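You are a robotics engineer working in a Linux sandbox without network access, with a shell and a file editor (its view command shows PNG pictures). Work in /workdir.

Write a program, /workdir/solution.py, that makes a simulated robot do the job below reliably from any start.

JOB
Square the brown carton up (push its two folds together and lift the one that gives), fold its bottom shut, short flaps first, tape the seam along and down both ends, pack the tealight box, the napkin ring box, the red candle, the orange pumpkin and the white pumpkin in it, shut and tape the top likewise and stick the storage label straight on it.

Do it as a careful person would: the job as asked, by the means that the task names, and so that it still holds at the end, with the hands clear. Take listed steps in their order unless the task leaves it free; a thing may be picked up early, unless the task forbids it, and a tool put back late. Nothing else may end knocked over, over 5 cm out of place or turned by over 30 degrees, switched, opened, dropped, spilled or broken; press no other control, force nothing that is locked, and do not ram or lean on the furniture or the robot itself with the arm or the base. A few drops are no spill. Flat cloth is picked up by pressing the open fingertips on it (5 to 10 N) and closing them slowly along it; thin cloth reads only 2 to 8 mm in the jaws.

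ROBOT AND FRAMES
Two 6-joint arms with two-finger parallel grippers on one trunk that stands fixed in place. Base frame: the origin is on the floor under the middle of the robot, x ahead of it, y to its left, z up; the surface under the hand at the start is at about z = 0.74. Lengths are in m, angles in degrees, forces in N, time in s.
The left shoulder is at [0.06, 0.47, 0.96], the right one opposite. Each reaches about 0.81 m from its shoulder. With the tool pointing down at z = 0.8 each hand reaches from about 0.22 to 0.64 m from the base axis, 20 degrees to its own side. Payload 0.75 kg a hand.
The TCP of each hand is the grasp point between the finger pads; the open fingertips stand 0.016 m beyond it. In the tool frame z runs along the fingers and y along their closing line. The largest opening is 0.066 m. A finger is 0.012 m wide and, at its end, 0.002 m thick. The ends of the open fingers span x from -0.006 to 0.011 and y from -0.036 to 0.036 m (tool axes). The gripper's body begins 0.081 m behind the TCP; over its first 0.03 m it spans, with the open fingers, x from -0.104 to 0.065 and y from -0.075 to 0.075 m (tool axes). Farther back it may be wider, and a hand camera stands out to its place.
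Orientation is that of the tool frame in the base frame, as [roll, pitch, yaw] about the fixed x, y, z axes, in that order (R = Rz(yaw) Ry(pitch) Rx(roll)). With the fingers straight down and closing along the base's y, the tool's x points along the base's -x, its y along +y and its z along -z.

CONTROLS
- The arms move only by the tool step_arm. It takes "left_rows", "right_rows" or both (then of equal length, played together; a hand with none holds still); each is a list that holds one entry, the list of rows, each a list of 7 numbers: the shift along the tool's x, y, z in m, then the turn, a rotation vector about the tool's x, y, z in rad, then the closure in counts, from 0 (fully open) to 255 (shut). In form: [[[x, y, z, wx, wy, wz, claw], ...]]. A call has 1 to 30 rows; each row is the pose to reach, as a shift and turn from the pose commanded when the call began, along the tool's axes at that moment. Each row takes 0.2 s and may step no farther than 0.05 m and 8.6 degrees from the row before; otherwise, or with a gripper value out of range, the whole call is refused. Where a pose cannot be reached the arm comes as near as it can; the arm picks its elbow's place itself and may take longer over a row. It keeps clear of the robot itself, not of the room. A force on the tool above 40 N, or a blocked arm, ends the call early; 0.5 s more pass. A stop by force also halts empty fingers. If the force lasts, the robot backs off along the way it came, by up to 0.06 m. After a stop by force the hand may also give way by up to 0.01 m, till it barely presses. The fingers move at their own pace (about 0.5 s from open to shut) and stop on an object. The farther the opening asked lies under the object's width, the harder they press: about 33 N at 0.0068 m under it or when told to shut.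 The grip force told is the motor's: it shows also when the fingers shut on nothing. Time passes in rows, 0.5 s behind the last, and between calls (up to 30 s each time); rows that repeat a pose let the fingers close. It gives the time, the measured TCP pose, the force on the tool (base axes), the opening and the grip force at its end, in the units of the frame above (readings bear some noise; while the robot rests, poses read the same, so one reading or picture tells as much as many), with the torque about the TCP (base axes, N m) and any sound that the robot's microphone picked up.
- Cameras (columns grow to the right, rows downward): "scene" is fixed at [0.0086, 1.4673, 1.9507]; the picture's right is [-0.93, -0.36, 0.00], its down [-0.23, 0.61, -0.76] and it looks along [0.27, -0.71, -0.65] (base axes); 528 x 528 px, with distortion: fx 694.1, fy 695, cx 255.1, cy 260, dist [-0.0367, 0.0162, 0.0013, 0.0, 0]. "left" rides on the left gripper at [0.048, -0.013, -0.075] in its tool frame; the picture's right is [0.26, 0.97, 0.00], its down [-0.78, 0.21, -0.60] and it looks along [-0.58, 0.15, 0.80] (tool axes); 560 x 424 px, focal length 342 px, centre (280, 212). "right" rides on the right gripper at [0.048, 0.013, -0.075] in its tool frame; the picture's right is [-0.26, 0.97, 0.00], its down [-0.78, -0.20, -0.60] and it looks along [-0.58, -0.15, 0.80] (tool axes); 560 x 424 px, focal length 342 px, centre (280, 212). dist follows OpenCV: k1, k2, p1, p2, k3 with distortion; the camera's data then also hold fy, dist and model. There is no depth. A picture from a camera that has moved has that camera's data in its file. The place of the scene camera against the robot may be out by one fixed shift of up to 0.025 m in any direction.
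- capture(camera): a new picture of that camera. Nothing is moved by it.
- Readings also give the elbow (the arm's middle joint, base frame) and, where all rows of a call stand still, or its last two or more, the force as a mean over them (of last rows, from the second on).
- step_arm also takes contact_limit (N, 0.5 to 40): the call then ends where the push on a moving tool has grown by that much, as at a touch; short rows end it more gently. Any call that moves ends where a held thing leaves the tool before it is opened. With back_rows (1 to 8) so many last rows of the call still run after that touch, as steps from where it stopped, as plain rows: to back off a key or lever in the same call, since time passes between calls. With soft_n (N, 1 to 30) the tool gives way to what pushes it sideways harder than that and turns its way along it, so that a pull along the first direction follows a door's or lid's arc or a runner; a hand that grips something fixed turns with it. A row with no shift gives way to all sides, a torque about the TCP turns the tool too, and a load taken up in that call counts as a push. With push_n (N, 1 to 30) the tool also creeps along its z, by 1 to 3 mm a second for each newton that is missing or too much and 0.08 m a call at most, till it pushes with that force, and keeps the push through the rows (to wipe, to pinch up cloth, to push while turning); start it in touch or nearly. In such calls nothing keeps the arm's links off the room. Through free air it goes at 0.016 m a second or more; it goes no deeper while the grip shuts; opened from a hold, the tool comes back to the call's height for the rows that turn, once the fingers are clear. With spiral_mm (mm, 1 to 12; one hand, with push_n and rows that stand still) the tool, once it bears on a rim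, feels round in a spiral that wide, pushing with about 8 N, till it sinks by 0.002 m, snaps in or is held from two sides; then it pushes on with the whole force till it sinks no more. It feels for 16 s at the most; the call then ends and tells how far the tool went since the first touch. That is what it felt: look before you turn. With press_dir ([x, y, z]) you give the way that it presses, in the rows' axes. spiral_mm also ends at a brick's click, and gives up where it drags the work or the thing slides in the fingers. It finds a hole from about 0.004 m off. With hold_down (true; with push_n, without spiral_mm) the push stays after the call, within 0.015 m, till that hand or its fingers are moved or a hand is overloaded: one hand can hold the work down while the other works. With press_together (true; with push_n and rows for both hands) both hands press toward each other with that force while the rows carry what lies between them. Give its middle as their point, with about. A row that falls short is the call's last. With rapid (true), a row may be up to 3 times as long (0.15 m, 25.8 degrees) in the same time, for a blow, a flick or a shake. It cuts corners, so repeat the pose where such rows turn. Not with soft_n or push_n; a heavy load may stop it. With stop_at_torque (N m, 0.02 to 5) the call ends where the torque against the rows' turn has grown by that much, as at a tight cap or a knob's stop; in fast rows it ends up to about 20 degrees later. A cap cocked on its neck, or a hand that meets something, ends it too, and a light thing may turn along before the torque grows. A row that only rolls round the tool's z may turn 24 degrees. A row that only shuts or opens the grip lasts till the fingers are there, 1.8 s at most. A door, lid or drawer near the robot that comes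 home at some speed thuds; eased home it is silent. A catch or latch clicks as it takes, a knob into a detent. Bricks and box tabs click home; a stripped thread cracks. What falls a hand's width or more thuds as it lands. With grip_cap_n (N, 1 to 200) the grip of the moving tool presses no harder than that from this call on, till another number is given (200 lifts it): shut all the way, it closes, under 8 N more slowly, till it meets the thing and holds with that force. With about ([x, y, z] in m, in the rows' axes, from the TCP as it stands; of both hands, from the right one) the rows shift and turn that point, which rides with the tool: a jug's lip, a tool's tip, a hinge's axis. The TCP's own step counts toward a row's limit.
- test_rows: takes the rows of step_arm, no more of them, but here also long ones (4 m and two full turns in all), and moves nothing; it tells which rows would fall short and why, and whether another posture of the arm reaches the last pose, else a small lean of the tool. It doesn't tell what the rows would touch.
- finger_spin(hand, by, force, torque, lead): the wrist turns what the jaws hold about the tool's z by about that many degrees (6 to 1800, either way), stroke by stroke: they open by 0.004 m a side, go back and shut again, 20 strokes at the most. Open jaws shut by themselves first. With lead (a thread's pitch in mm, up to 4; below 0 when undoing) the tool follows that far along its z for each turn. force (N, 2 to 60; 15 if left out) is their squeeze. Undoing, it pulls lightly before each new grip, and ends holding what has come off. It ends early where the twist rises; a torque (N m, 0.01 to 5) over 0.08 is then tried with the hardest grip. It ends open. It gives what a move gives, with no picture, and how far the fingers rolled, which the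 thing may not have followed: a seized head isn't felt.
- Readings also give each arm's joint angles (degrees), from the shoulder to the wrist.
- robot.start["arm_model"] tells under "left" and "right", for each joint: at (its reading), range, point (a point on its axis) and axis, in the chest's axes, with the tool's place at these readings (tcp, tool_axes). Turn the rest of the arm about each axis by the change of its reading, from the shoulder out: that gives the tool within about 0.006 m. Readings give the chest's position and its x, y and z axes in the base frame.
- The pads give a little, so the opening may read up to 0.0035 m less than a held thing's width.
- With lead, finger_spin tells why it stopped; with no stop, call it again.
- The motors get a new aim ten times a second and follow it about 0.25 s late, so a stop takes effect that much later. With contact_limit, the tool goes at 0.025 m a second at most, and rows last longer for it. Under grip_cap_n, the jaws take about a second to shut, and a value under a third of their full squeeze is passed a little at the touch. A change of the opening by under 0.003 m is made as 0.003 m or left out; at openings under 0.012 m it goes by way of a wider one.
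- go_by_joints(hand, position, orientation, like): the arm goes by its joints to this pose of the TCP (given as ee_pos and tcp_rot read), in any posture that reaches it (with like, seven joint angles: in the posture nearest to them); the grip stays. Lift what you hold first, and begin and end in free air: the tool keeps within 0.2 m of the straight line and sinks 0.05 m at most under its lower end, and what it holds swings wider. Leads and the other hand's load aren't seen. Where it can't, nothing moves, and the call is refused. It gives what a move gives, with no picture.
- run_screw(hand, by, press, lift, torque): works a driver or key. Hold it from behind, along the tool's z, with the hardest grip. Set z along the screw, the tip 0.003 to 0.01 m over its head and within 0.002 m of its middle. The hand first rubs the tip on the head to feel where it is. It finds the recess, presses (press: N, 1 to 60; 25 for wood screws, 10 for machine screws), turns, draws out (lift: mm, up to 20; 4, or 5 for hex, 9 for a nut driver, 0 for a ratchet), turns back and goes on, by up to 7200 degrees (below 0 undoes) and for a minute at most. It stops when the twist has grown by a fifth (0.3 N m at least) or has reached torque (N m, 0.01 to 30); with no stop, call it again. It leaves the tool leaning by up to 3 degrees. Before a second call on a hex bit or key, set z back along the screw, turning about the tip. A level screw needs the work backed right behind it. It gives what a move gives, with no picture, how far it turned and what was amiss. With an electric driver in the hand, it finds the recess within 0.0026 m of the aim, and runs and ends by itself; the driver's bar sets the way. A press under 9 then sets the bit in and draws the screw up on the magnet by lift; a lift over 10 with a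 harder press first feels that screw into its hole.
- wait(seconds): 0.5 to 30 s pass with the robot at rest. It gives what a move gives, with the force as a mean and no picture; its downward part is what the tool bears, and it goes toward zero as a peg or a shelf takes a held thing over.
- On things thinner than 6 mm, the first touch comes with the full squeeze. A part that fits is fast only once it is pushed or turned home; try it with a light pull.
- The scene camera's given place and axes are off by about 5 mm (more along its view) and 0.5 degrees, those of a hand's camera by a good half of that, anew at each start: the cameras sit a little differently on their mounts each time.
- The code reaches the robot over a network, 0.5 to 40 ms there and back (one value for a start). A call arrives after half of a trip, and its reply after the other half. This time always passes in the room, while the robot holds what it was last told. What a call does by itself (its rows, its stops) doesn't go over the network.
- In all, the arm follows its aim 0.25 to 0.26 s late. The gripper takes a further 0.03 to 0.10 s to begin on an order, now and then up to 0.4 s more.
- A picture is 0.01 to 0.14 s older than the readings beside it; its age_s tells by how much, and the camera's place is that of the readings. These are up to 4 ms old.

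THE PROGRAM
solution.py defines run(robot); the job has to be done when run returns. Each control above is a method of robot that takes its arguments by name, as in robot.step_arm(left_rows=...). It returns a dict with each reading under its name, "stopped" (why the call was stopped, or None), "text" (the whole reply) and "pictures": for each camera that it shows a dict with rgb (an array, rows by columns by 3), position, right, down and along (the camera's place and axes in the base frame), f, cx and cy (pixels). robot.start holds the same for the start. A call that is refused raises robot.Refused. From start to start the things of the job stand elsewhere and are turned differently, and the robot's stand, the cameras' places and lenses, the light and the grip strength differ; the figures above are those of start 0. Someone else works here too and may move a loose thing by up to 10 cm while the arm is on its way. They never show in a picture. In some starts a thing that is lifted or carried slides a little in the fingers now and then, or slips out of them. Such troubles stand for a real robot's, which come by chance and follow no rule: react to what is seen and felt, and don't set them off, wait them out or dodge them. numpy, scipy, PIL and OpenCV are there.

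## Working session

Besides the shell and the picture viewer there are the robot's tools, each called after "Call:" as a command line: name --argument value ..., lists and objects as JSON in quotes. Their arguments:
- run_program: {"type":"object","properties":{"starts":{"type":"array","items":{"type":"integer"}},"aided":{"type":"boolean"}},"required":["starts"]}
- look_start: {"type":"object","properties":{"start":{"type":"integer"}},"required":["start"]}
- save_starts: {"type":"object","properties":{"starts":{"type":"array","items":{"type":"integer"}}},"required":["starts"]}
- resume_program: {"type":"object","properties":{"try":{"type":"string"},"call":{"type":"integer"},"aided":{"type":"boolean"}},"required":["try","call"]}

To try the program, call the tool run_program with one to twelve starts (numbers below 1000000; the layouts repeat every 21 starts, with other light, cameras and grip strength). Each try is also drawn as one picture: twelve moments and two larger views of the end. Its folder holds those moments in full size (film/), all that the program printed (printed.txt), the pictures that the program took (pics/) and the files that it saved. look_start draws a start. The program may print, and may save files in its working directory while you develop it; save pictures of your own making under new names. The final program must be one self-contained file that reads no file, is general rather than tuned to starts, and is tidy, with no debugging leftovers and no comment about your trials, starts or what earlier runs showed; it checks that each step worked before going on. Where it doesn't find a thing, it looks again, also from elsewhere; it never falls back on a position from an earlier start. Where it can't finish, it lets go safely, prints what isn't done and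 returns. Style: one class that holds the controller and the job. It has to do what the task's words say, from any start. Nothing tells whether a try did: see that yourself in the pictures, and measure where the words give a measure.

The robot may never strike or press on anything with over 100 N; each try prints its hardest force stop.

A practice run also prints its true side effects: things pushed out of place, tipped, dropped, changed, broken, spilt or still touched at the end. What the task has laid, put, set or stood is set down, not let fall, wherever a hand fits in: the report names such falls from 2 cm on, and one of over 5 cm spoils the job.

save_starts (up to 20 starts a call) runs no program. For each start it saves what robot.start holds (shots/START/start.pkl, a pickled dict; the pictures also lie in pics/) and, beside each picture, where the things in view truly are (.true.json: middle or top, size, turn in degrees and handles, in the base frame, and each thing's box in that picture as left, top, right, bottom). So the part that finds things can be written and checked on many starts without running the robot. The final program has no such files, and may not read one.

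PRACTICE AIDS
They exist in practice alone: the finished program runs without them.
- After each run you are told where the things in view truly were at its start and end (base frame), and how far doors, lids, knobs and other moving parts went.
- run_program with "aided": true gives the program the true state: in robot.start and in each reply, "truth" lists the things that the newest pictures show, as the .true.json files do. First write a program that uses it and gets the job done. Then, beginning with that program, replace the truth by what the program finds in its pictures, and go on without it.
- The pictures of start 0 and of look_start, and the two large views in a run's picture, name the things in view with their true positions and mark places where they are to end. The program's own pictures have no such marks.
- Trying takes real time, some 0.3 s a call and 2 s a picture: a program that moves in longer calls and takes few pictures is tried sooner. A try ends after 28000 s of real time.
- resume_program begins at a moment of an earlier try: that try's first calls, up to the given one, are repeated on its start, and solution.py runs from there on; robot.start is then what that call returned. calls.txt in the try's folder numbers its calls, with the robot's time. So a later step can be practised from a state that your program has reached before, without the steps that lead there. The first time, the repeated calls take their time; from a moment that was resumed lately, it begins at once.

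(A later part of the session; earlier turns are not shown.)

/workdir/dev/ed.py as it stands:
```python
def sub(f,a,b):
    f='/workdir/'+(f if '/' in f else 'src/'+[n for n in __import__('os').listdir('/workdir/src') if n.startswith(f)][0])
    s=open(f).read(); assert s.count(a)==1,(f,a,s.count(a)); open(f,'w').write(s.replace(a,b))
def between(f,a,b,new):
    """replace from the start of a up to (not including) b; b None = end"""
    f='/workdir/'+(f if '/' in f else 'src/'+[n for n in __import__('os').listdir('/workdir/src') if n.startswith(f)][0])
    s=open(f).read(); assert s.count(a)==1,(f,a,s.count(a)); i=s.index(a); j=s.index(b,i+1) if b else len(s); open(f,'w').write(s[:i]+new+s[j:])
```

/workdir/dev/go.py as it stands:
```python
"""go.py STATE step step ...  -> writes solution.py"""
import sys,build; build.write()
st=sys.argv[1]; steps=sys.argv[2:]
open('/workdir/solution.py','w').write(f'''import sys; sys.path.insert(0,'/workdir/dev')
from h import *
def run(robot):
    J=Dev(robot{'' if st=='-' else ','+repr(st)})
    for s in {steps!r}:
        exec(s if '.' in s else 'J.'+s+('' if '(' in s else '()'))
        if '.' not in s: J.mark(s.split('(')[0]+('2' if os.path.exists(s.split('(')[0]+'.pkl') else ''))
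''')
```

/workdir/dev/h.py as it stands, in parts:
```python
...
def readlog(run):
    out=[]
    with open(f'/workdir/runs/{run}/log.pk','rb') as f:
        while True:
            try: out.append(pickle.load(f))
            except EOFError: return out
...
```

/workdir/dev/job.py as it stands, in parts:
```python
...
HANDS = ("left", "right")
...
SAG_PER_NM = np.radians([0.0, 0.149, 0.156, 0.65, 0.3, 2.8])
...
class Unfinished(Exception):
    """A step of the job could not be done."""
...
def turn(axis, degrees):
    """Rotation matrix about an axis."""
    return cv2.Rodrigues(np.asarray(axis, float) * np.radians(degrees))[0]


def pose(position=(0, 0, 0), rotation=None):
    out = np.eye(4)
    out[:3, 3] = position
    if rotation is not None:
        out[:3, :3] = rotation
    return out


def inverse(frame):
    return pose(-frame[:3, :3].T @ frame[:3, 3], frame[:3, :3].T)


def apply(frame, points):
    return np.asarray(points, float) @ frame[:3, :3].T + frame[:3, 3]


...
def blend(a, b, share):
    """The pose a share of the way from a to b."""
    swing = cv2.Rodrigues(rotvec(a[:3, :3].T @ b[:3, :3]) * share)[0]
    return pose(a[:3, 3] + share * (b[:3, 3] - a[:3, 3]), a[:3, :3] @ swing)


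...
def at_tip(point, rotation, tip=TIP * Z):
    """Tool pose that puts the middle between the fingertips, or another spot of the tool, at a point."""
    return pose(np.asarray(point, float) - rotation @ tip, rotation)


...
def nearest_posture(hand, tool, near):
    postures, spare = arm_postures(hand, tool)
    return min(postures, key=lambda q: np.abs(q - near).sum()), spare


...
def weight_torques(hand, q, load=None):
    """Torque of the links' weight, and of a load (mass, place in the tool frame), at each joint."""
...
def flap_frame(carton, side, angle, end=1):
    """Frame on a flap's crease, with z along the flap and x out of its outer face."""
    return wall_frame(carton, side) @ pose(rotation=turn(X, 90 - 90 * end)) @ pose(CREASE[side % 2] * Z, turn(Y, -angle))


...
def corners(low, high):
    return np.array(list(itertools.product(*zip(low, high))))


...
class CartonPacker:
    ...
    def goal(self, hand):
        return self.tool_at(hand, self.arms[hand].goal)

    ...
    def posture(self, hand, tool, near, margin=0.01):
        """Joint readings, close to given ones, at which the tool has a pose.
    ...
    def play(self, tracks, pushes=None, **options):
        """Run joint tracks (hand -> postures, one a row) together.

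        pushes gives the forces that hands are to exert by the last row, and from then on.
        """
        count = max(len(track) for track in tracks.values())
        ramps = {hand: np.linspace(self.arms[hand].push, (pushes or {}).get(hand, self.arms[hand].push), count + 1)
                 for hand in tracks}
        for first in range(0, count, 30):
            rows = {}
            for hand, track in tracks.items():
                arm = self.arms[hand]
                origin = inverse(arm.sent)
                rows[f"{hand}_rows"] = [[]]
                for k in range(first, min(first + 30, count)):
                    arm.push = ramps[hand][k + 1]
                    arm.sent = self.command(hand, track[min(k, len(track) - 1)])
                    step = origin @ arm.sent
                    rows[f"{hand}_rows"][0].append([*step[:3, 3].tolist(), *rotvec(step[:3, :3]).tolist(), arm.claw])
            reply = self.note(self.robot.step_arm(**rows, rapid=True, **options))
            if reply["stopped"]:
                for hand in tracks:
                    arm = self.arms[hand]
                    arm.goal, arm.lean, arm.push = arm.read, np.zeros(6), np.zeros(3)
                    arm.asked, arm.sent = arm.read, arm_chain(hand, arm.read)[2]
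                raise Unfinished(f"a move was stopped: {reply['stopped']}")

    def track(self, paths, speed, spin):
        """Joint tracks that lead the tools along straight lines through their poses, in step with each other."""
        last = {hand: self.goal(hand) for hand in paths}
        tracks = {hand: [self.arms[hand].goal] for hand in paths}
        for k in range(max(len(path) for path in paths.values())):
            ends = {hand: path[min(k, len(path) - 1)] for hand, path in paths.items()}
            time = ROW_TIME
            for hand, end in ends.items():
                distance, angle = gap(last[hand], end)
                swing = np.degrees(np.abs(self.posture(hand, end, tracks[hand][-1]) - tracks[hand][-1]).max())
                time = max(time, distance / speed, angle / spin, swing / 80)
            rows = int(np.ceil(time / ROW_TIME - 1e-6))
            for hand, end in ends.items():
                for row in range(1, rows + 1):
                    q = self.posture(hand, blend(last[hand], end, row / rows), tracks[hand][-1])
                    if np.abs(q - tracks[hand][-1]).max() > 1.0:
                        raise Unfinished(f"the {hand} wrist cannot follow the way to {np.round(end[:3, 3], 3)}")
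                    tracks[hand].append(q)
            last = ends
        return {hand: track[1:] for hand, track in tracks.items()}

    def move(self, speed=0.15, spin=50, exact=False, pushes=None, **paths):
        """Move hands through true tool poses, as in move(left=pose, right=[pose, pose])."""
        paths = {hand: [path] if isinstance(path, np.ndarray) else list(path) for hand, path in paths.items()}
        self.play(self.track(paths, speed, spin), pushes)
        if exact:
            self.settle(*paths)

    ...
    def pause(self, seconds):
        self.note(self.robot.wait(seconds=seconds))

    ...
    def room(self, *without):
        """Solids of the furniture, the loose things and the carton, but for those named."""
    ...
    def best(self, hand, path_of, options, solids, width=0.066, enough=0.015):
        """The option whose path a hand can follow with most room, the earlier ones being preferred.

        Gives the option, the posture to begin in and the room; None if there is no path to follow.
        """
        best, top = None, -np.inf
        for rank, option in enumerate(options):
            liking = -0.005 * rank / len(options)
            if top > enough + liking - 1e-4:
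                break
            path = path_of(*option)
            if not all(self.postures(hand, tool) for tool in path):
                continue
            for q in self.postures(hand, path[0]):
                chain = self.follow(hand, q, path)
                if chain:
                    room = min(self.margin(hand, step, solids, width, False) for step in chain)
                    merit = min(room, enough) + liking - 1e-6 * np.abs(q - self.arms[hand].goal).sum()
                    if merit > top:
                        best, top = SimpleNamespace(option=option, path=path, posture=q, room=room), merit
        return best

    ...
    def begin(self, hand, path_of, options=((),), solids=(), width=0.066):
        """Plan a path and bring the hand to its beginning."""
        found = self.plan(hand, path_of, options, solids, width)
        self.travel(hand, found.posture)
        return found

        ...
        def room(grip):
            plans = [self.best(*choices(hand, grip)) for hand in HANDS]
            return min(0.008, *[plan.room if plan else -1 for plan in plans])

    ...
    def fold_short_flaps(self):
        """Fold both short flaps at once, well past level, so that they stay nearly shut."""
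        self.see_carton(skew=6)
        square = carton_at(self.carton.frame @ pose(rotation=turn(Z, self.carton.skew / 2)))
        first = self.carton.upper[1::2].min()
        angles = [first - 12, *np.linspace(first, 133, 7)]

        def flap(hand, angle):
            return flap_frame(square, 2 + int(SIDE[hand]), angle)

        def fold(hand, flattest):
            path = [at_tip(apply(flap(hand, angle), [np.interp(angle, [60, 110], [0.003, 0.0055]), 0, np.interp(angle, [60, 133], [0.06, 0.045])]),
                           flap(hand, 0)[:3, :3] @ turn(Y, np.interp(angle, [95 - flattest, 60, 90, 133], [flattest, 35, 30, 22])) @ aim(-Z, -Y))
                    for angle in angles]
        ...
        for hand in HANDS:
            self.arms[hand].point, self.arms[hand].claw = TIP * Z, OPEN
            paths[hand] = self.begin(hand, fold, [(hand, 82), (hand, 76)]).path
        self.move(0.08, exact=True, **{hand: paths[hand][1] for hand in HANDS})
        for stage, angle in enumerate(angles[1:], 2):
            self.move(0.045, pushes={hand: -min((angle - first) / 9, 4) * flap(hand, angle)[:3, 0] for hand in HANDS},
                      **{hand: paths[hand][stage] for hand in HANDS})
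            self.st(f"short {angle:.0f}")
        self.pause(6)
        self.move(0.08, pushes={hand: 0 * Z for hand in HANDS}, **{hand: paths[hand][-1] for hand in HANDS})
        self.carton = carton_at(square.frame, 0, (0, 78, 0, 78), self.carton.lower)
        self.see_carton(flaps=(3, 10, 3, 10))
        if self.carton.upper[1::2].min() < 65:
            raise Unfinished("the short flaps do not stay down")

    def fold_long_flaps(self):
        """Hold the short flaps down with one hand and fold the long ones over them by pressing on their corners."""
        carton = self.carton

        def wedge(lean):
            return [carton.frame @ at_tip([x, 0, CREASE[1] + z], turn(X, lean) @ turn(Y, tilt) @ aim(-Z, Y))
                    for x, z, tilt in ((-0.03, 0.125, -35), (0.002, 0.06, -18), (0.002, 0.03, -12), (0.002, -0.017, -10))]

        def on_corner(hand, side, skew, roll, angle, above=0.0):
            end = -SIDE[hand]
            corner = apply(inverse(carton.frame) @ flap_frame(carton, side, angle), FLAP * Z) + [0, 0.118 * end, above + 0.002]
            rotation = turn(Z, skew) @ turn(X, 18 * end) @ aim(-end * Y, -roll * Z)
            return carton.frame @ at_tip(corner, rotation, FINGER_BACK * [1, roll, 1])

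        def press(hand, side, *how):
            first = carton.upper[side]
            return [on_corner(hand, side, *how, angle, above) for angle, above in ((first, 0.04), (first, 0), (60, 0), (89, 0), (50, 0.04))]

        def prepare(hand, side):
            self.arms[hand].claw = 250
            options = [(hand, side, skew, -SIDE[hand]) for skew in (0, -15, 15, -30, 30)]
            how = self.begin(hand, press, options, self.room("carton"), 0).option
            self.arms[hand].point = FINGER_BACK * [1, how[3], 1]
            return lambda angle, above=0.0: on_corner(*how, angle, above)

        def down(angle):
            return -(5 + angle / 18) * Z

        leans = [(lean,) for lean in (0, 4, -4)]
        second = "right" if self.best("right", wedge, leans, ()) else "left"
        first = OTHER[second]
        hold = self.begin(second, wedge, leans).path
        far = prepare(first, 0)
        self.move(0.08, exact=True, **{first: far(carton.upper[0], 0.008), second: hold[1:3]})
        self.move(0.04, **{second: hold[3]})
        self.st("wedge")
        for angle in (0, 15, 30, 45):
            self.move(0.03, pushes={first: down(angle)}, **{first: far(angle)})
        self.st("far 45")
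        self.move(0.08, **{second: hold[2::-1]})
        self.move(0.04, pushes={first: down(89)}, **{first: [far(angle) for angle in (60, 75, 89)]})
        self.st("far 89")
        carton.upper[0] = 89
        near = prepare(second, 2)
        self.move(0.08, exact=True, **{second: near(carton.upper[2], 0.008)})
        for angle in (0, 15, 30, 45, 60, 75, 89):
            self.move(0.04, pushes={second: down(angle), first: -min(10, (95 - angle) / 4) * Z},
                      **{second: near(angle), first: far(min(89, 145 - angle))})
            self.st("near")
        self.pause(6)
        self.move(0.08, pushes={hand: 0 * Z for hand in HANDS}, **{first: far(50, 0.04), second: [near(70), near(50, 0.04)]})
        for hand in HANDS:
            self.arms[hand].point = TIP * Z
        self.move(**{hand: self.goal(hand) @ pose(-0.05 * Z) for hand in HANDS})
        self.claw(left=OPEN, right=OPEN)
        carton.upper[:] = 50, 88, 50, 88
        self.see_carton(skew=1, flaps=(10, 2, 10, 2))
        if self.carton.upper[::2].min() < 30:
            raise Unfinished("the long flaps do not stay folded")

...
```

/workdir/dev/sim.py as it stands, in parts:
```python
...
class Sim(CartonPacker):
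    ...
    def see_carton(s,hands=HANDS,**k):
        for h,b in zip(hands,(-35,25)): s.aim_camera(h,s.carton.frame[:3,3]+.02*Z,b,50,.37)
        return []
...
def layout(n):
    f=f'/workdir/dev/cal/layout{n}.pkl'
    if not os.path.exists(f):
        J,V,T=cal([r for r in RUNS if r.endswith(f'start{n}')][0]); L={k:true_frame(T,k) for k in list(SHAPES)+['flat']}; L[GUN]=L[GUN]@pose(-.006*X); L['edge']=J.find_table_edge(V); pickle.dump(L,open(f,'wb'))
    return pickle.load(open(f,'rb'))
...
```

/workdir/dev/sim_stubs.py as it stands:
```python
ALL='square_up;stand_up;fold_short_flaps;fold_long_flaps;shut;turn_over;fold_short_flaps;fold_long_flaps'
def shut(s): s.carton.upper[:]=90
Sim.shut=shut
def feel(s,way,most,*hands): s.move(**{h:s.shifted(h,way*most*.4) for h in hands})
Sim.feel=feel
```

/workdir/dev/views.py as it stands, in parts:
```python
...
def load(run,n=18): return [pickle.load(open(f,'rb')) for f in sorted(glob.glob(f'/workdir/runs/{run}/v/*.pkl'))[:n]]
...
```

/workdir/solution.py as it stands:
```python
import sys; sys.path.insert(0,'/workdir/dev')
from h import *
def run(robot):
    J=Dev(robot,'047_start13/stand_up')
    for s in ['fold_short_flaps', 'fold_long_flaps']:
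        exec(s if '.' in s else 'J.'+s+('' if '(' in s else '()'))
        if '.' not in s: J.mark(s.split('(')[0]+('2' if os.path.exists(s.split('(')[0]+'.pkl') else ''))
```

View /workdir/runs/049_start13/film.png

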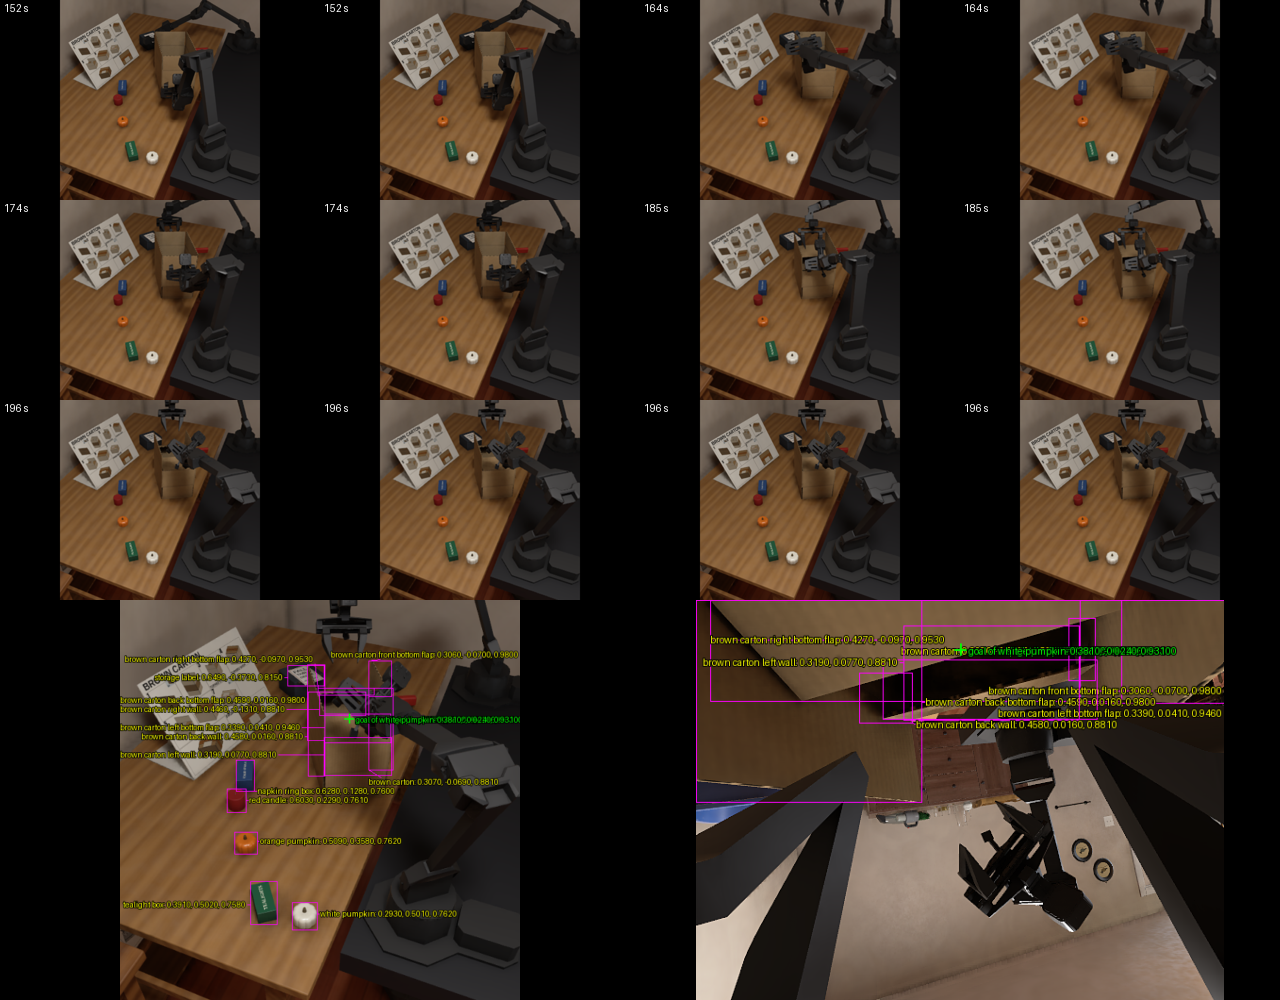

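```bash
cd /workdir
python3 - <<'E'
import sys; sys.path.insert(0,'dev')
from ed import *
between('10','    def track(self','    def move(self','''    def track(self, paths, speed, spin):
        """Joint tracks that lead the tools along straight lines through their poses, in step with each other."""
        last = {hand: self.goal(hand) for hand in paths}
        tracks = {hand: [self.arms[hand].goal] for hand in paths}
        for k in range(max(len(path) for path in paths.values())):
            ends = {hand: path[min(k, len(path) - 1)] for hand, path in paths.items()}
            time = max(np.max(np.divide(gap(last[hand], end), (speed, spin))) for hand, end in ends.items())
            for share in np.linspace(0, 1, int(time / ROW_TIME - 1e-6) + 2)[1:]:
                steps = {hand: self.posture(hand, blend(last[hand], end, share), tracks[hand][-1]) - tracks[hand][-1]
                         for hand, end in ends.items()}
                parts = int(np.abs(list(steps.values())).max() / 0.22) + 1
                for hand, step in steps.items():
                    tracks[hand] += list(tracks[hand][-1] + np.linspace(step / parts, step, parts))
            last = ends
        return {hand: track[1:] for hand, track in tracks.items()}

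''')
sub('10','''            if reply["stopped"]:
''','''            if reply["stopped"] or "out of reach" in reply["text"]:
''')
sub('10','''f"a move was stopped: {reply['stopped']}"''','''f"a move fell short: {reply['stopped'] or 'out of reach'}"''')
sub('15','''                    merit = min(room, enough) + liking - 1e-6''','''                    straight = max(0, 0.3 - min(abs(step[4]) for step in chain))
                    merit = min(room, enough) + liking - straight / 40 - 1e-6''')
E
python3 dev/go.py 047_start13/stand_up fold_short_flaps fold_long_flaps; OMP_NUM_THREADS=1 STEPS='square_up;stand_up;fold_short_flaps;fold_long_flaps' python3 dev/sim.py 13 5
```

```text
13 ok t=161 calls=79 cpu=5 {'wp': '0.38,-0.02,30'}
5 ok t=176 calls=89 cpu=6 {'wp': '0.39,-0.04,30'}
```

Call:
resume_program --try "047_start13" --call 96 --aided true

```text
start 13: the program crashed; ended at 277 s after 66 calls; force stops 0; side effects: none; picture: runs/050_start13/film.png
truly, at the start (base frame, m): brown carton middle [0.391, 0.14, 0.742], turned -94.0 degrees; tealight box middle [0.391, 0.502, 0.758], turned -53.0 degrees; brown carton inside top [0.342, 0.143, 0.828], turned -94.0 degrees; napkin ring box middle [0.628, 0.128, 0.76], turned 115.0 degrees; red candle middle [0.603, 0.229, 0.761], turned -4.0 degrees; orange pumpkin middle [0.509, 0.358, 0.762], turned 2.0 degrees; white pumpkin middle [0.293, 0.501, 0.762], turned -118.0 degrees; storage label middle [0.649, -0.373, 0.815], turned -125.0 degrees; brown carton back wall middle [0.379, -0.03, 0.752], turned to 178.0 degrees (shut 90.0, open 0.0); brown carton back bottom flap middle [0.281, -0.023, 0.752], turned to 0.0 degrees (shut 90.0, open 0.0); brown carton back top flap middle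 [0.478, -0.037, 0.752], turned to 0.0 degrees (shut 90.0, open 0.0); brown carton front bottom flap middle [0.293, 0.147, 0.742], turned to 0.0 degrees (shut 90.0, open 0.0); brown carton left wall middle [0.394, 0.175, 0.749], turned to 2.0 degrees (shut 90.0, open 0.0); brown carton left bottom flap middle [0.299, 0.181, 0.749], turned to 0.0 degrees (shut 90.0, open 0.0); brown carton front top flap middle [0.49, 0.133, 0.742], turned to 0.0 degrees (shut 90.0, open 0.0); brown carton left top flap middle [0.488, 0.168, 0.749], turned to 0.0 degrees (shut 90.0, open 0.0)
truly, at the end (base frame, m): brown carton middle [0.388, -0.221, 0.929], turned -22.0 degrees; tealight box middle [0.391, 0.502, 0.758], turned -53.0 degrees; brown carton inside top [0.426, -0.131, 0.949], turned -22.0 degrees; napkin ring box middle [0.628, 0.128, 0.76], turned 115.0 degrees; red candle middle [0.603, 0.229, 0.761], turned -4.0 degrees; orange pumpkin middle [0.509, 0.358, 0.762], turned 2.0 degrees; white pumpkin middle [0.293, 0.501, 0.762], turned -118.0 degrees; storage label middle [0.649, -0.373, 0.815], turned -125.0 degrees; brown carton left bottom flap middle [0.353, -0.1, 0.952], turned to 88.2 degrees (shut 90.0, open 0.0); brown carton front bottom flap middle [0.409, -0.171, 1.004], turned to 40.1 degrees (shut 90.0, open 0.0); brown carton left wall middle [0.307, -0.099, 0.902], turned to 89.7 degrees (shut 90.0, open 0.0); brown carton back bottom flap middle [0.449, -0.075, 0.963], turned to 52.4 degrees (shut 90.0, open 0.0); brown carton left top flap middle [0.296, -0.127, 0.812], turned to 0.3 degrees (shut 90.0, open 0.0); brown carton right bottom flap middle [0.499, -0.159, 0.952], turned to 87.6 degrees (shut 90.0, open 0.0); brown carton back wall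 middle [0.451, -0.069, 0.874], turned to 90.3 degrees (shut 90.0, open 0.0); brown carton front top flap middle [0.377, -0.249, 0.835], turned to 1.4 degrees (shut 90.0, open 0.0)
truly, parts that move: brown carton back wall turns from 90 (shut) to 0 (open) degrees: 178 at the start, 89.5 to 178 on the way, 90.3 at the end; brown carton back bottom flap turns from 90 (shut) to 0 (open) degrees: 0 at the start, -4.7 to 90.3 on the way, 52.4 at the end; brown carton back top flap turns from 90 (shut) to 0 (open) degrees: 0 at the start, 0 to 0.7 on the way, 0.7 at the end; brown carton front bottom flap turns from 90 (shut) to 0 (open) degrees: 0 at the start, -5 to 70.7 on the way, 40.1 at the end; brown carton left wall turns from 90 (shut) to 0 (open) degrees: 2 at the start, 2 to 90.5 on the way, 89.7 at the end; brown carton left bottom flap turns from 90 (shut) to 0 (open) degrees: 0 at the start, 0 to 148.2 on the way, 88.2 at the end; brown carton front top flap turns from 90 (shut) to 0 (open) degrees: 0 at the start, 0 to 1.9 on the way, 1.4 at the end; brown carton left top flap turns from 90 (shut) to 0 (open) degrees: 0 at the start, 0 to 0.3 on the way, 0.3 at the end
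7.7,8.0,2 w2.0 |r e-2,1,5 F-1.4,-1.5,8 w65.9
[132 219s] far 45 bbf=50.0 fbf=-1.5 ftf=1.1 lbf=98.1 rbf=96.8 rw=87.8 C(302 -62 881 y-61 t90) |l e-6,-3,-6 F22.5,-30.3,-10 w0.9 |r e-1,1,4 F-0.4,-0.3,5 w65.7
[134 224s] far 89 bbf=90.3 fbf=-1.4 lbf=90.1 lw=88.0 rbf=90.0 C(304 -59 882 y-61 t90) |l e0,2,-2 F-7.0,10.4,10 w0.0 |r e-1,2,1 F0.7,0.8,-4 w66.1
[134 224s] plan right press ('right', 2, 0, -1.0) 50
[140 232s] near bbf=90.3 fbf=-1.4 lbf=90.1 rbf=90.0 rw=88.0 C(304 -60 882 y-61 t90) |l e-1,2,-2 F-2.2,3.7,6 w0.0 |r e2,-1,-3 F0.1,0.1,2 w0.4
[141 233s] near bbf=90.3 fbf=10.0 lbf=90.1 rbf=90.0 rw=88.0 C(306 -59 881 y-61 t90) |l e1,3,-2 F-4.1,6.7,8 w0.0 |r e1,-3,-2 F0.5,-0.1,3 w0.0
[142 234s] near bbf=90.3 fbf=24.3 lbf=90.1 rbf=90.0 rw=87.9 C(307 -58 881 y-60 t90) |l e1,3,-2 F-4.4,7.4,8 w0.0 |r e2,-2,0 F0.5,0.1,5 w0.0
[143 236s] near bbf=90.3 fbf=40.7 lbf=90.2 rbf=90.0 rw=87.9 C(306 -59 881 y-60 t90) |l e0,2,-2 F-4.7,7.3,8 w0.0 |r e4,-2,1 F0.8,0.3,8 w0.0
[144 237s] near bbf=90.3 fbf=56.1 lbf=90.1 rbf=90.0 rw=87.9 C(304 -60 881 y-60 t90) |l e-2,2,-8 F5.9,-8.0,-3 w0.2 |r e3,-1,2 F0.4,0.0,9 w0.0
[145 238s] near bbf=90.3 fbf=66.9 lbf=90.0 rbf=90.0 rw=88.4 C(309 -64 887 y-60 t90) |l e-2,5,-19 F10.1,-13.1,-8 w0.0 |r e11,-8,8 F2.0,-0.7,16 w0.0
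[146 239s] near bbf=90.3 fbf=70.5 lbf=90.0 rbf=90.0 rw=88.5 C(312 -57 898 y-60 t90) |l e-2,2,-16 F7.6,-9.8,-6 w0.0 |r e17,-9,23 F5.5,1.3,25 w0.0
[156 258s] carton q0.21 err [ 97. 200. -40.] y-8.1 skew -2.6 [71. 88. 93. 88.]
[156 258s]  bbf=52.5 fbf=29.9 lbf=88.1 rbf=87.1 rw=90.5 C(268 -224 934 y-49 t97)
[162 277s] carton q0.23 err [-24.  27. -51.] y10.2 skew -1.6 [52. 87. 42. 87.]
[162 277s]  bbf=52.4 fbf=40.1 ftf=1.4 lbf=88.2 lw=89.7 rbf=87.6 C(388 -221 929 y-22 t109)
Traceback (most recent call last):
  File "solution.py", line 6, in run
    exec(s if '.' in s else 'J.'+s+('' if '(' in s else '()'))
    ~~~~^^^^^^^^^^^^^^^^^^^^^^^^^^^^^^^^^^^^^^^^^^^^^^^^^^^^^^
  File "<string>", line 1, in <module>
  File "/workdir/dev/job.py", line 1320, in fold_long_flaps
    self.see_carton(skew=1, flaps=(10, 2, 10, 2))
    ~~~~~~~~~~~~~~~^^^^^^^^^^^^^^^^^^^^^^^^^^^^^^
  File "/workdir/dev/job.py", line 1041, in see_carton
    raise Unfinished("the carton is not as it should be")
job.Unfinished: the carton is not as it should be
```

```bash
cd /workdir && cut -c1-230 runs/050_start13/printed.txt | sed -n 4,19p
```

```text
[102 165s] plan left fold ('left', 82) 50
[103 171s] plan right fold ('right', 82) 50
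[106 176s] short -0 rw=82.0 C(300 -58 881 y-59 t90) |l e0,0,0 F-10.0,13.1,4 w66.1 |r e0,0,0 F-1.2,-1.3,-1 w66.1
[107 178s] short 22 lbf=18.0 rbf=17.3 rw=83.8 C(304 -65 881 y-58 t90) |l e-3,0,-1 F-5.0,7.0,4 w66.1 |r e5,-4,1 F1.8,-2.7,3 w66.1
[108 179s] short 44 bbf=-1.7 fbf=-1.8 lbf=44.0 rbf=43.2 rw=85.1 C(304 -68 881 y-58 t90) |l e2,1,-1 F0.3,1.2,2 w65.7 |r e2,-2,0 F0.1,-4.6,4 w66.1
[109 180s] short 66 bbf=-4.7 fbf=-5.0 lbf=61.8 rbf=60.5 rw=85.0 C(305 -67 881 y-58 t90) |l e0,0,3 F-2.5,3.8,9 w66.1 |r e4,-2,5 F0.2,-3.6,12 w66.1
[110 181s] short 89 bbf=-1.6 fbf=-1.6 lbf=85.4 rbf=85.2 rw=87.7 C(307 -68 881 y-59 t90) |l e4,0,5 F-0.5,1.9,9 w66.1 |r e0,1,4 F-1.3,-1.9,13 w66.1
[111 183s] short 111 bbf=-1.5 fbf=-1.5 lbf=122.5 rbf=113.4 rw=87.7 C(306 -69 881 y-59 t90) |l e0,1,-3 F1.6,-2.3,3 w66.1 |r e0,-1,-1 F-1.0,0.2,11 w66.1
[112 184s] short 133 bbf=-1.5 fbf=-1.5 lbf=148.1 rbf=137.7 rw=87.7 C(306 -69 881 y-59 t90) |l e0,2,-2 F-0.1,-0.0,8 w65.9 |r e1,-3,1 F-2.8,-0.4,15 w66.1
[120 199s] carton q0.61 err [-1.  2.  0.] y-0.2 skew -2.5 [-2. 96. -3. 95.]
[120 199s]  bbf=-1.4 fbf=-1.5 lbf=95.1 rbf=95.5 rw=87.7 C(301 -63 881 y-61 t90)
[121 202s] MARK fold_short_flaps
[121 202s] plan right wedge (0,) 50
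[122 204s] plan left press ('left', 0, 0, 1.0) 50
[128 214s] wedge bbf=-1.4 fbf=-1.5 ftf=1.2 lbf=97.7 rbf=96.1 rw=87.7 C(301 -62 881 y-61 t90) |l e-1,1,0 F-7.7,8.0,2 w2.0 |r e-2,1,5 F-1.4,-1.5,8 w65.9
[132 219s] far 45 bbf=50.0 fbf=-1.5 ftf=1.1 lbf=98.1 rbf=96.8 rw=87.8 C(302 -62 881 y-61 t90) |l e-6,-3,-6 F22.5,-30.3,-10 w0.9 |r e-1,1,4 F-0.4,-0.3,5 w65.7
```

View /workdir/runs/050_start13/film.png

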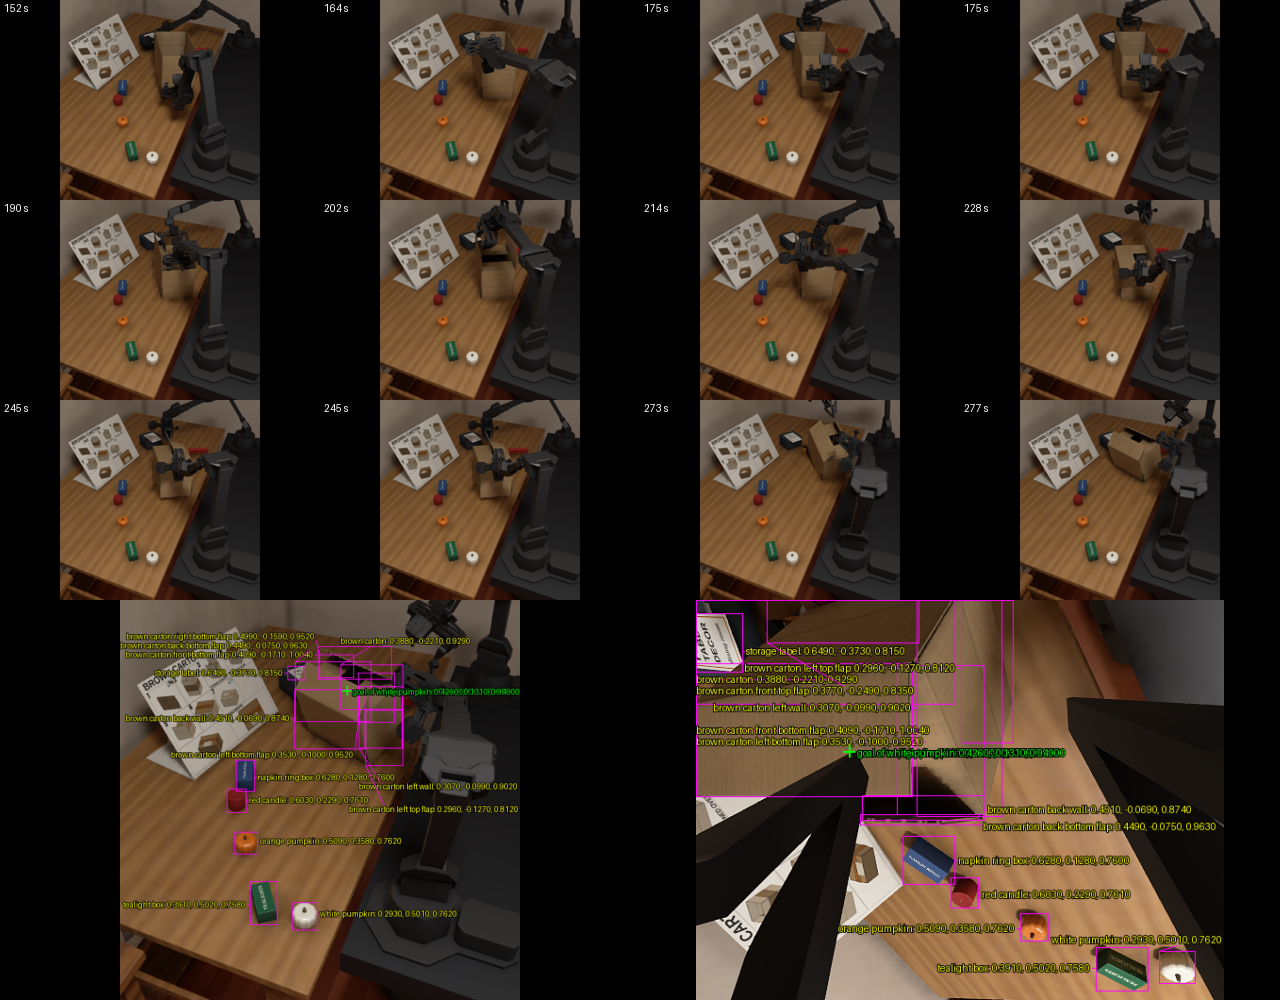

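```bash
cd /workdir && python3 -c "
import sys; sys.path.insert(0,'dev')
from h import *
for d in readlog('050_start13')[::2][:24]:
    out=[]
    for h in HANDS:
        n,t,sent,read,goal,push,F,M,w=d[h]
        asked=nearest_posture(h,sent,goal)[0]
        off=read-asked-SAG_PER_NM*weight_torques(h,read)
        out+=[np.degrees(goal).round().astype(int),np.degrees(off).round(1),push.round()[2]]
    print(n,*out)
"
```

```text
97 [ 27 -12 117 -97 -36 -74] [ 0.  -0.2 -0.  -0.1  0.2  0.2] 0.0 [ 16  63  60  79 103 -34] [ 0.  -1.   0.5  0.2 -0.4 -0.5] 0.0
100 [ 27 -12 117 -97 -36 -74] [ 0.  -0.1 -0.  -0.   0.2  0.2] 0.0 [ 35  11  68  17 107 -29] [-0.1 -0.6  0.  -0.1  0.5 -0.2] 0.0
103 [ 44  -3 145 -19 -47  17] [-0.  -0.4  0.3  0.1  0.1 -0.2] 0.0 [ 35  11  68  17 107 -29] [-0.2 -0.6  0.1  0.   0.4 -0.2] 0.0
105 [ 45   0 143 -18 -46  16] [-0.3 -0.3  0.5 -0.4 -0.6  0.2] 0.0 [  16   37   81   76   95 -119] [-0.   0.9 -0.6 -0.6  0.5  0.3] 0.0
107 [ 48   1 132 -24 -28  24] [-0.2 -0.2  0.8  0.1 -0.6  0. ] -1.0 [  21   33   82   70   87 -115] [-2.2  0.7  0.2  0.3  0.1 -0.1] -1.0
109 [ 52  11  99  15  37 -14] [-0.1 -1.5  0.2  0.3 -0.4  0. ] -4.0 [ 35  28  73  33  75 -89] [-1.8 -1.4 -0.3  0.6  0.4 -0.1] -4.0
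111 [ 52  16  96  12  42 -11] [-0.  -1.   0.3  0.2 -1.2  0.7] -4.0 [ 38  30  74  25  71 -86] [ 0.6 -1.3 -0.5  0.8  0.1 -1.1] -4.0
113 [ 52  17  96  10  45 -10] [ 0.  -0.9 -0.4  0.3 -1.   0.8] -3.0 [ 38  31  75  21  70 -85] [ 1.2 -1.1 -0.8  0.8  0.7 -1.2] -3.0
115 [ 45   0  83  -5  70 -94] [ 0.   0.6  0.3  0.2 -0.3  0.5] 0.0 [ 33  26  68  35  82 -87] [-0.   0.9  0.1 -0.1  0.  -0.2] 0.0
118 [ 45   0  83  -5  70 -94] [ 0.1  0.6  0.  -0.  -0.1  0.5] 0.0 [ 35  11  68  17 107 -30] [-0.1 -0.8  0.4  0.   0.1  0. ] 0.0
121 [ 45   0  83  -5  70 -94] [ 0.1  0.6  0.  -0.  -0.1  0.5] 0.0 [ 35  11  68  17 107 -30] [-0.1 -0.7  0.3  0.   0.1  0. ] 0.0
123 [ 35  -2 116 107  24 -18] [ 0.1  0.8 -0.4  0.6  0.5 -1.5] 0.0 [ 65  11  81 -24  60  42] [ 0.  -0.4 -0.9  0.5  0.7 -0.6] 0.0
125 [ 35   1 119 120  26 -32] [-0.3  0.7 -0.3  0.4  0.5 -0.6] 0.0 [57 32 59 -7 77 29] [-0.2  0.7 -0.1 -0.  -0.2 -0.6] 0.0
127 [ 35   1 119 120  26 -32] [-0.3  0.6  0.1 -0.3  0.3  0.3] 0.0 [57 32 59 -7 77 29] [-0.3 -1.1  0.6  0.3 -0.5 -0.3] 0.0
129 [ 36   2 120 124  26 -36] [-0.3 -0.9 -0.8  0.2  0.6 -0.3] -5.0 [57 35 64 -6 72 29] [ 0.2 -1.1 -0.4 -0.1  0.1  0.1] 0.0
131 [ 43   1 124 138  23 -49] [-1.  -0.6 -1.   1.2  1.2 -1.4] -7.0 [57 35 64 -6 72 29] [ 0.2 -1.1 -0.3  0.   0.   0. ] 0.0
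133 [ 46   2 126 151  24 -60] [ 0.9 -0.8 -0.8  1.1  0.8 -1.2] -8.0 [ 65  11  81 -24  60  42] [-0.2  1.2 -1.2  0.6  0.5 -0.7] 0.0
135 [ 51  10 131 170  34 -78] [-0.4 -1.8 -1.3 -0.5  1.1 -0.1] -10.0 [ 23  13  97  69  89 -20] [ 0.1 -0.5 -1.   0.3 -0.3  0.4] 0.0
137 [ 51  10 131 170  34 -78] [-0.3 -1.7 -1.3 -0.5  1.1 -0.2] -10.0 [ 23  15 100  69  87 -26] [ 0.4  0.9 -0.8  0.2  0.2  0.3] 0.0
139 [ 51  10 131 170  34 -78] [-0.3 -1.7 -1.3 -0.5  1.1 -0.2] -10.0 [ 23  15 100  69  87 -26] [ 0.1  0.8 -0.   0.1  0.   0.4] 0.0
141 [ 51  10 131 170  34 -78] [-0.5 -1.7 -1.3 -0.6  1.2 -0.1] -10.0 [ 23  21  94  69  87 -25] [-0.2 -1.2  0.3  0.3  0.1  0.2] -6.0
143 [ 51  10 131 170  34 -78] [-0.4 -1.7 -1.3 -0.6  1.2 -0. ] -10.0 [ 24  29  85  70  87 -24] [-0.2 -1.4 -0.4  0.9  0.6  0.2] -8.0
145 [ 50   5 129 166  28 -73] [-0.   1.2  0.7  0.4 -0.2 -0.9] -5.0 [ 24  36  80  70  86 -26] [-1.3 -2.  -0.8  1.8  1.2  0.6] -9.0
147 [ 48   3 128 159  25 -67] [-0.1  1.8  0.9 -0.1 -0.1 -0.8] -2.0 [ 24  39  80  70  85 -28] [-1.9 -3.1 -1.2  3.2  1.3  0.6] -10.0
```

```bash
cd /workdir
python3 - <<'E'
import sys; sys.path.insert(0,'dev')
from ed import *
sub('40','angles = [first - 12, *np.linspace(first, 133, 7)]','angles = [first - 12, *np.linspace(first, 121, 7)]')
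sub('40','''        self.pause(6)
        self.move(0.08, pushes={hand: 0 * Z for hand in HANDS}, **{hand: paths''','''        self.pause(9)
        self.move(0.08, pushes={hand: 0 * Z for hand in HANDS}, **{hand: paths''')
between('40','    def fold_long_flaps',None,'''    def fold_long_flaps(self):
        """Hold the short flaps down with one hand and fold the long ones over them by pressing on their corners."""
        carton = self.carton

        def wedge(lean):
            return [carton.frame @ at_tip([x, 0, CREASE[1] + z], turn(X, lean) @ turn(Y, tilt) @ aim(-Z, Y))
                    for x, z, tilt in ((-0.03, 0.125, -35), (0.002, 0.06, -18), (0.002, 0.03, -12), (0.002, -0.015, -10))]

        def on_corner(hand, side, skew, angle, above=0.0):
            end, aside = -SIDE[hand], (1 - side) * np.interp(angle, [45, 80], [0, 0.028])
            corner = apply(inverse(carton.frame) @ flap_frame(carton, side, angle), FLAP * Z) + [aside, 0.118 * end, above + 0.002]
            return carton.frame @ at_tip(corner, turn(Z, skew) @ turn(X, 18 * end) @ aim(-end * Y, -end * Z), FINGER_BACK * [1, end, 1])

        def press(hand, side, skew):
            first = carton.upper[side]
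            path = [on_corner(hand, side, skew, angle, above) for angle, above in ((first, 0.04), (first, 0), (60, 0), (89, 0), (89, 0.05))]
            return [*path, pose(0.03 * Z) @ path[-1] @ pose(-0.06 * Z)]

        def prepare(hand, side):
            self.arms[hand].claw, self.arms[hand].point = 250, FINGER_BACK * [1, -SIDE[hand], 1]
            plans[hand] = self.begin(hand, press, [(hand, side, skew) for skew in (0, -15, 15, -30, 30)], self.room("carton"), 0)
            self.move(0.08, exact=True, **{hand: on_corner(*plans[hand].option, carton.upper[side], 0.008)})

        def fold(hand, *angles):
            side = plans[hand].option[1]
            for angle in angles:
                if angle > carton.upper[side] - 8:
                    force = np.interp(angle, [0, 45, 89], [5, 8, 13])
                    self.move(0.035, pushes={hand: -force * Z}, **{hand: on_corner(*plans[hand].option, angle)})
                    carton.upper[side] = angle
                    self.st(f"long {angle}")

        leans, plans = [(lean,) for lean in (0, 4, -4)], {}
        second = "right" if self.best("right", wedge, leans, ()) else "left"
        hold = self.begin(second, wedge, leans).path
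        prepare(OTHER[second], 0)
        self.move(0.08, exact=True, **{second: hold[1:3]})
        self.move(0.04, **{second: hold[3]})
        fold(OTHER[second], 0, 15, 30, 45)
        self.move(0.08, **{second: hold[2::-1]})
        fold(OTHER[second], 60, 75, 89)
        prepare(second, 2)
        fold(second, 0, 15, 30, 45, 60, 75, 89)
        self.pause(12)
        self.move(0.06, pushes={hand: 0 * Z for hand in HANDS}, **{hand: plans[hand].path[-2] for hand in HANDS})
        self.move(**{hand: plans[hand].path[-1] for hand in HANDS})
        for arm in self.arms.values():
            arm.point, arm.claw = TIP * Z, OPEN
        carton.upper[:] = 52, 88, 52, 88
        self.see_carton(skew=1, flaps=(10, 2, 10, 2))
        if self.carton.upper[::2].min() < 35:
            raise Unfinished("the long flaps do not stay folded")
''')
E
python3 dev/go.py 047_start13/stand_up fold_short_flaps fold_long_flaps; OMP_NUM_THREADS=1 STEPS='square_up;stand_up;fold_short_flaps;fold_long_flaps' python3 dev/sim.py
```

```text
5 ok t=186 calls=91 cpu=8 {'wp': '0.39,-0.04,30'}
0 ok t=172 calls=82 cpu=5 {'wp': '0.40,-0.02,30'}
2 ok t=187 calls=91 cpu=7 {'wp': '0.41,-0.04,35'}
4 ok t=172 calls=82 cpu=5 {'wp': '0.38,-0.02,30'}
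7 ok t=186 calls=91 cpu=7 {'wp': '0.40,-0.02,30'}
8 ok t=188 calls=91 cpu=9 {'slide': -1, 'wp': '0.35,-0.06,30'}
9 ok t=172 calls=82 cpu=4 {'wp': '0.40,-0.02,30'}
13 ok t=170 calls=81 cpu=6 {'wp': '0.38,-0.02,30'}
16 ok t=183 calls=83 cpu=6 {'wp': '0.35,0.06,35'}
18 ok t=175 calls=82 cpu=6 {'wp': '0.39,-0.03,30'}
20 ok t=178 calls=83 cpu=6 {'wp': '0.39,-0.02,30'}
```

Call:
resume_program --try "047_start13" --call 96 --aided true

```text
start 13: the program crashed; ended at 165 s after 6 calls; force stops 0; side effects: none; picture: runs/051_start13/film.png
truly, at the start (base frame, m): brown carton middle [0.391, 0.14, 0.742], turned -94.0 degrees; tealight box middle [0.391, 0.502, 0.758], turned -53.0 degrees; brown carton inside top [0.342, 0.143, 0.828], turned -94.0 degrees; napkin ring box middle [0.628, 0.128, 0.76], turned 115.0 degrees; red candle middle [0.603, 0.229, 0.761], turned -4.0 degrees; orange pumpkin middle [0.509, 0.358, 0.762], turned 2.0 degrees; white pumpkin middle [0.293, 0.501, 0.762], turned -118.0 degrees; storage label middle [0.649, -0.373, 0.815], turned -125.0 degrees; brown carton back wall middle [0.379, -0.03, 0.752], turned to 178.0 degrees (shut 90.0, open 0.0); brown carton back bottom flap middle [0.281, -0.023, 0.752], turned to 0.0 degrees (shut 90.0, open 0.0); brown carton back top flap middle [0.478, -0.037, 0.752], turned to 0.0 degrees (shut 90.0, open 0.0); brown carton front bottom flap middle [0.293, 0.147, 0.742], turned to 0.0 degrees (shut 90.0, open 0.0); brown carton left wall middle [0.394, 0.175, 0.749], turned to 2.0 degrees (shut 90.0, open 0.0); brown carton left bottom flap middle [0.299, 0.181, 0.749], turned to 0.0 degrees (shut 90.0, open 0.0); brown carton front top flap middle [0.49, 0.133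, 0.742], turned to 0.0 degrees (shut 90.0, open 0.0); brown carton left top flap middle [0.488, 0.168, 0.749], turned to 0.0 degrees (shut 90.0, open 0.0)
truly, at the end (base frame, m): brown carton middle [0.3, -0.058, 0.881], turned -59.0 degrees; tealight box middle [0.391, 0.502, 0.758], turned -53.0 degrees; brown carton inside top [0.375, -0.014, 0.931], turned -59.0 degrees; napkin ring box middle [0.628, 0.128, 0.76], turned 115.0 degrees; red candle middle [0.603, 0.229, 0.761], turned -4.0 degrees; orange pumpkin middle [0.509, 0.358, 0.762], turned 2.0 degrees; white pumpkin middle [0.293, 0.501, 0.762], turned -118.0 degrees; storage label middle [0.649, -0.373, 0.815], turned -125.0 degrees; brown carton left bottom flap middle [0.319, 0.08, 0.976], turned to 0.0 degrees (shut 90.0, open 0.0); brown carton right bottom flap middle [0.442, -0.13, 0.976], turned to -0.0 degrees (shut 90.0, open 0.0); brown carton front bottom flap middle [0.3, -0.058, 0.98], turned to 0.0 degrees (shut 90.0, open 0.0); brown carton back bottom flap middle [0.46, 0.009, 0.98], turned to 0.1 degrees (shut 90.0, open 0.0); brown carton left wall middle [0.319, 0.08, 0.881], turned to 82.0 degrees (shut 90.0, open 0.0); brown carton right wall middle [0.442, -0.13, 0.881], turned to 82.0 degrees (shut 90.0, open 0.0); brown carton back wall middle [0.46, 0.009, 0.881], turned to 98.0 degrees (shut 90.0, open 0.0); brown carton right top flap middle [0.442, -0.13, 0.787], turned to 0.0 degrees (shut 90.0, open 0.0)
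truly, parts that move: brown carton back wall turns from 90 (shut) to 0 (open) degrees: 178 at the start, 98 to 178 on the way, 98 at the end; brown carton back bottom flap turns from 90 (shut) to 0 (open) degrees: 0 at the start, 0 to 0.1 on the way, 0.1 at the end; brown carton back top flap turns from 90 (shut) to 0 (open) degrees: 0 at the start, 0 to 0.6 on the way, 0.6 at the end; brown carton front bottom flap turns from 90 (shut) to 0 (open) degrees: 0 at the start, 0 to 0 on the way, 0 at the end; brown carton left wall turns from 90 (shut) to 0 (open) degrees: 2 at the start, 2 to 82 on the way, 82 at the end; brown carton left bottom flap turns from 90 (shut) to 0 (open) degrees: 0 at the start, 0 to 0 on the way, 0 at the end; brown carton front top flap turns from 90 (shut) to 0 (open) degrees: 0 at the start, 0 to 0 on the way, 0 at the end; brown carton left top flap turns from 90 (shut) to 0 (open) degrees: 0 at the start, 0 to 0 on the way, 0 at the end
resumed 96 153.3 153.3
[102 165s] carton q0.57 err [-1.  3.  1.] y-0.0 skew -7.7 [ 1.  2. -1. -0.]
[102 165s]  rw=82.0 C(300 -58 881 y-59 t90)
Traceback (most recent call last):
  File "solution.py", line 6, in run
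    exec(s if '.' in s else 'J.'+s+('' if '(' in s else '()'))
    ~~~~^^^^^^^^^^^^^^^^^^^^^^^^^^^^^^^^^^^^^^^^^^^^^^^^^^^^^^
  File "<string>", line 1, in <module>
  File "/workdir/dev/job.py", line 1251, in fold_short_flaps
    paths[hand] = self.begin(hand, fold, [(hand, 82), (hand, 76)]).path
                  ~~~~~~~~~~^^^^^^^^^^^^^^^^^^^^^^^^^^^^^^^^^^^^^^
  File "/workdir/dev/job.py", line 688, in begin
    found = self.plan(hand, path_of, options, solids, width)
  File "/workdir/dev/job.py", line 682, in plan
    raise Unfinished(f"the {hand} hand has no {'room' if found else 'reach'} for its {path_of.__name__}")
job.Unfinished: the left hand has no reach for its fold
```

```bash
cd /workdir && cat > dev/off.py <<'E'
"""offline copy of a checkpoint, on the kinematic fake robot"""
import sys; sys.path.insert(0,'/workdir/dev')
from sim import *
def state(name,fit=None):
    J=Sim(layout(5)); R=J.robot; d=pickle.load(open('/workdir/runs/'+name+'.pkl','rb')); d.pop('_n'); J.T=d.pop('_T')
    for h in HANDS:
        for k,v in J.arms[h].__dict__.items(): d['arms'][h].__dict__.setdefault(k,v)
    J.__dict__.update(d); J.step='x'
    if fit: J.carton=pickle.load(open('/workdir/runs/'+fit+'.fit','rb'))[1]
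    return J
E
python3 - <<'E'
import sys; sys.path.insert(0,'/workdir/dev')
from off import *
J=state('047_start13/stand_up','051_start13/v/0102')
p=J.posture
def P(*a):
    q=p(*a); print(np.degrees(q).round()); return q
J.posture=P
try: J.fold_short_flaps()
except Unfinished as e: print(e)
E
```

```text
[  45.   -0.  143.  162.   47. -164.]
[  46.    1.  140.  163.   46. -164.]
[  48.    1.  134.  158.   32. -158.]
[  49.    0.  130.  153.   22. -152.]
[  51.    0.  126.  153.   12. -151.]
[  51.    1.  122.  115.    8. -114.]
[ 50.   5. 110.  30.  22. -29.]
[ 45.  -0. 143. -18. -46.  16.]
[ 46.   1. 140. -17. -45.  16.]
[ 48.   1. 134. -22. -32.  22.]
[ 49.   0. 130. -27. -21.  28.]
[ 51.   0. 126. -27. -11.  29.]
[ 51.   1. 122. -65.  -8.  66.]
[  50.    5.  110. -150.  -22.  151.]
[  46.   -4.  141.  157.   36. -158.]
[  46.   -2.  138.  158.   35. -158.]
[  48.    1.  134.  158.   32. -158.]
[  49.    0.  130.  153.   22. -152.]
[  51.    0.  126.  153.   12. -151.]
[  51.    1.  122.  115.    8. -114.]
[ 50.   5. 110.  30.  22. -29.]
[ 46.  -4. 141. -23. -35.  22.]
[ 46.  -2. 138. -22. -34.  22.]
[ 48.   1. 134. -22. -32.  22.]
[ 49.   0. 130. -27. -21.  28.]
[ 51.   0. 126. -27. -11.  29.]
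[ 51.   1. 122. -65.  -8.  66.]
[  50.    5.  110. -150.  -22.  151.]
the left hand has no reach for its fold
```

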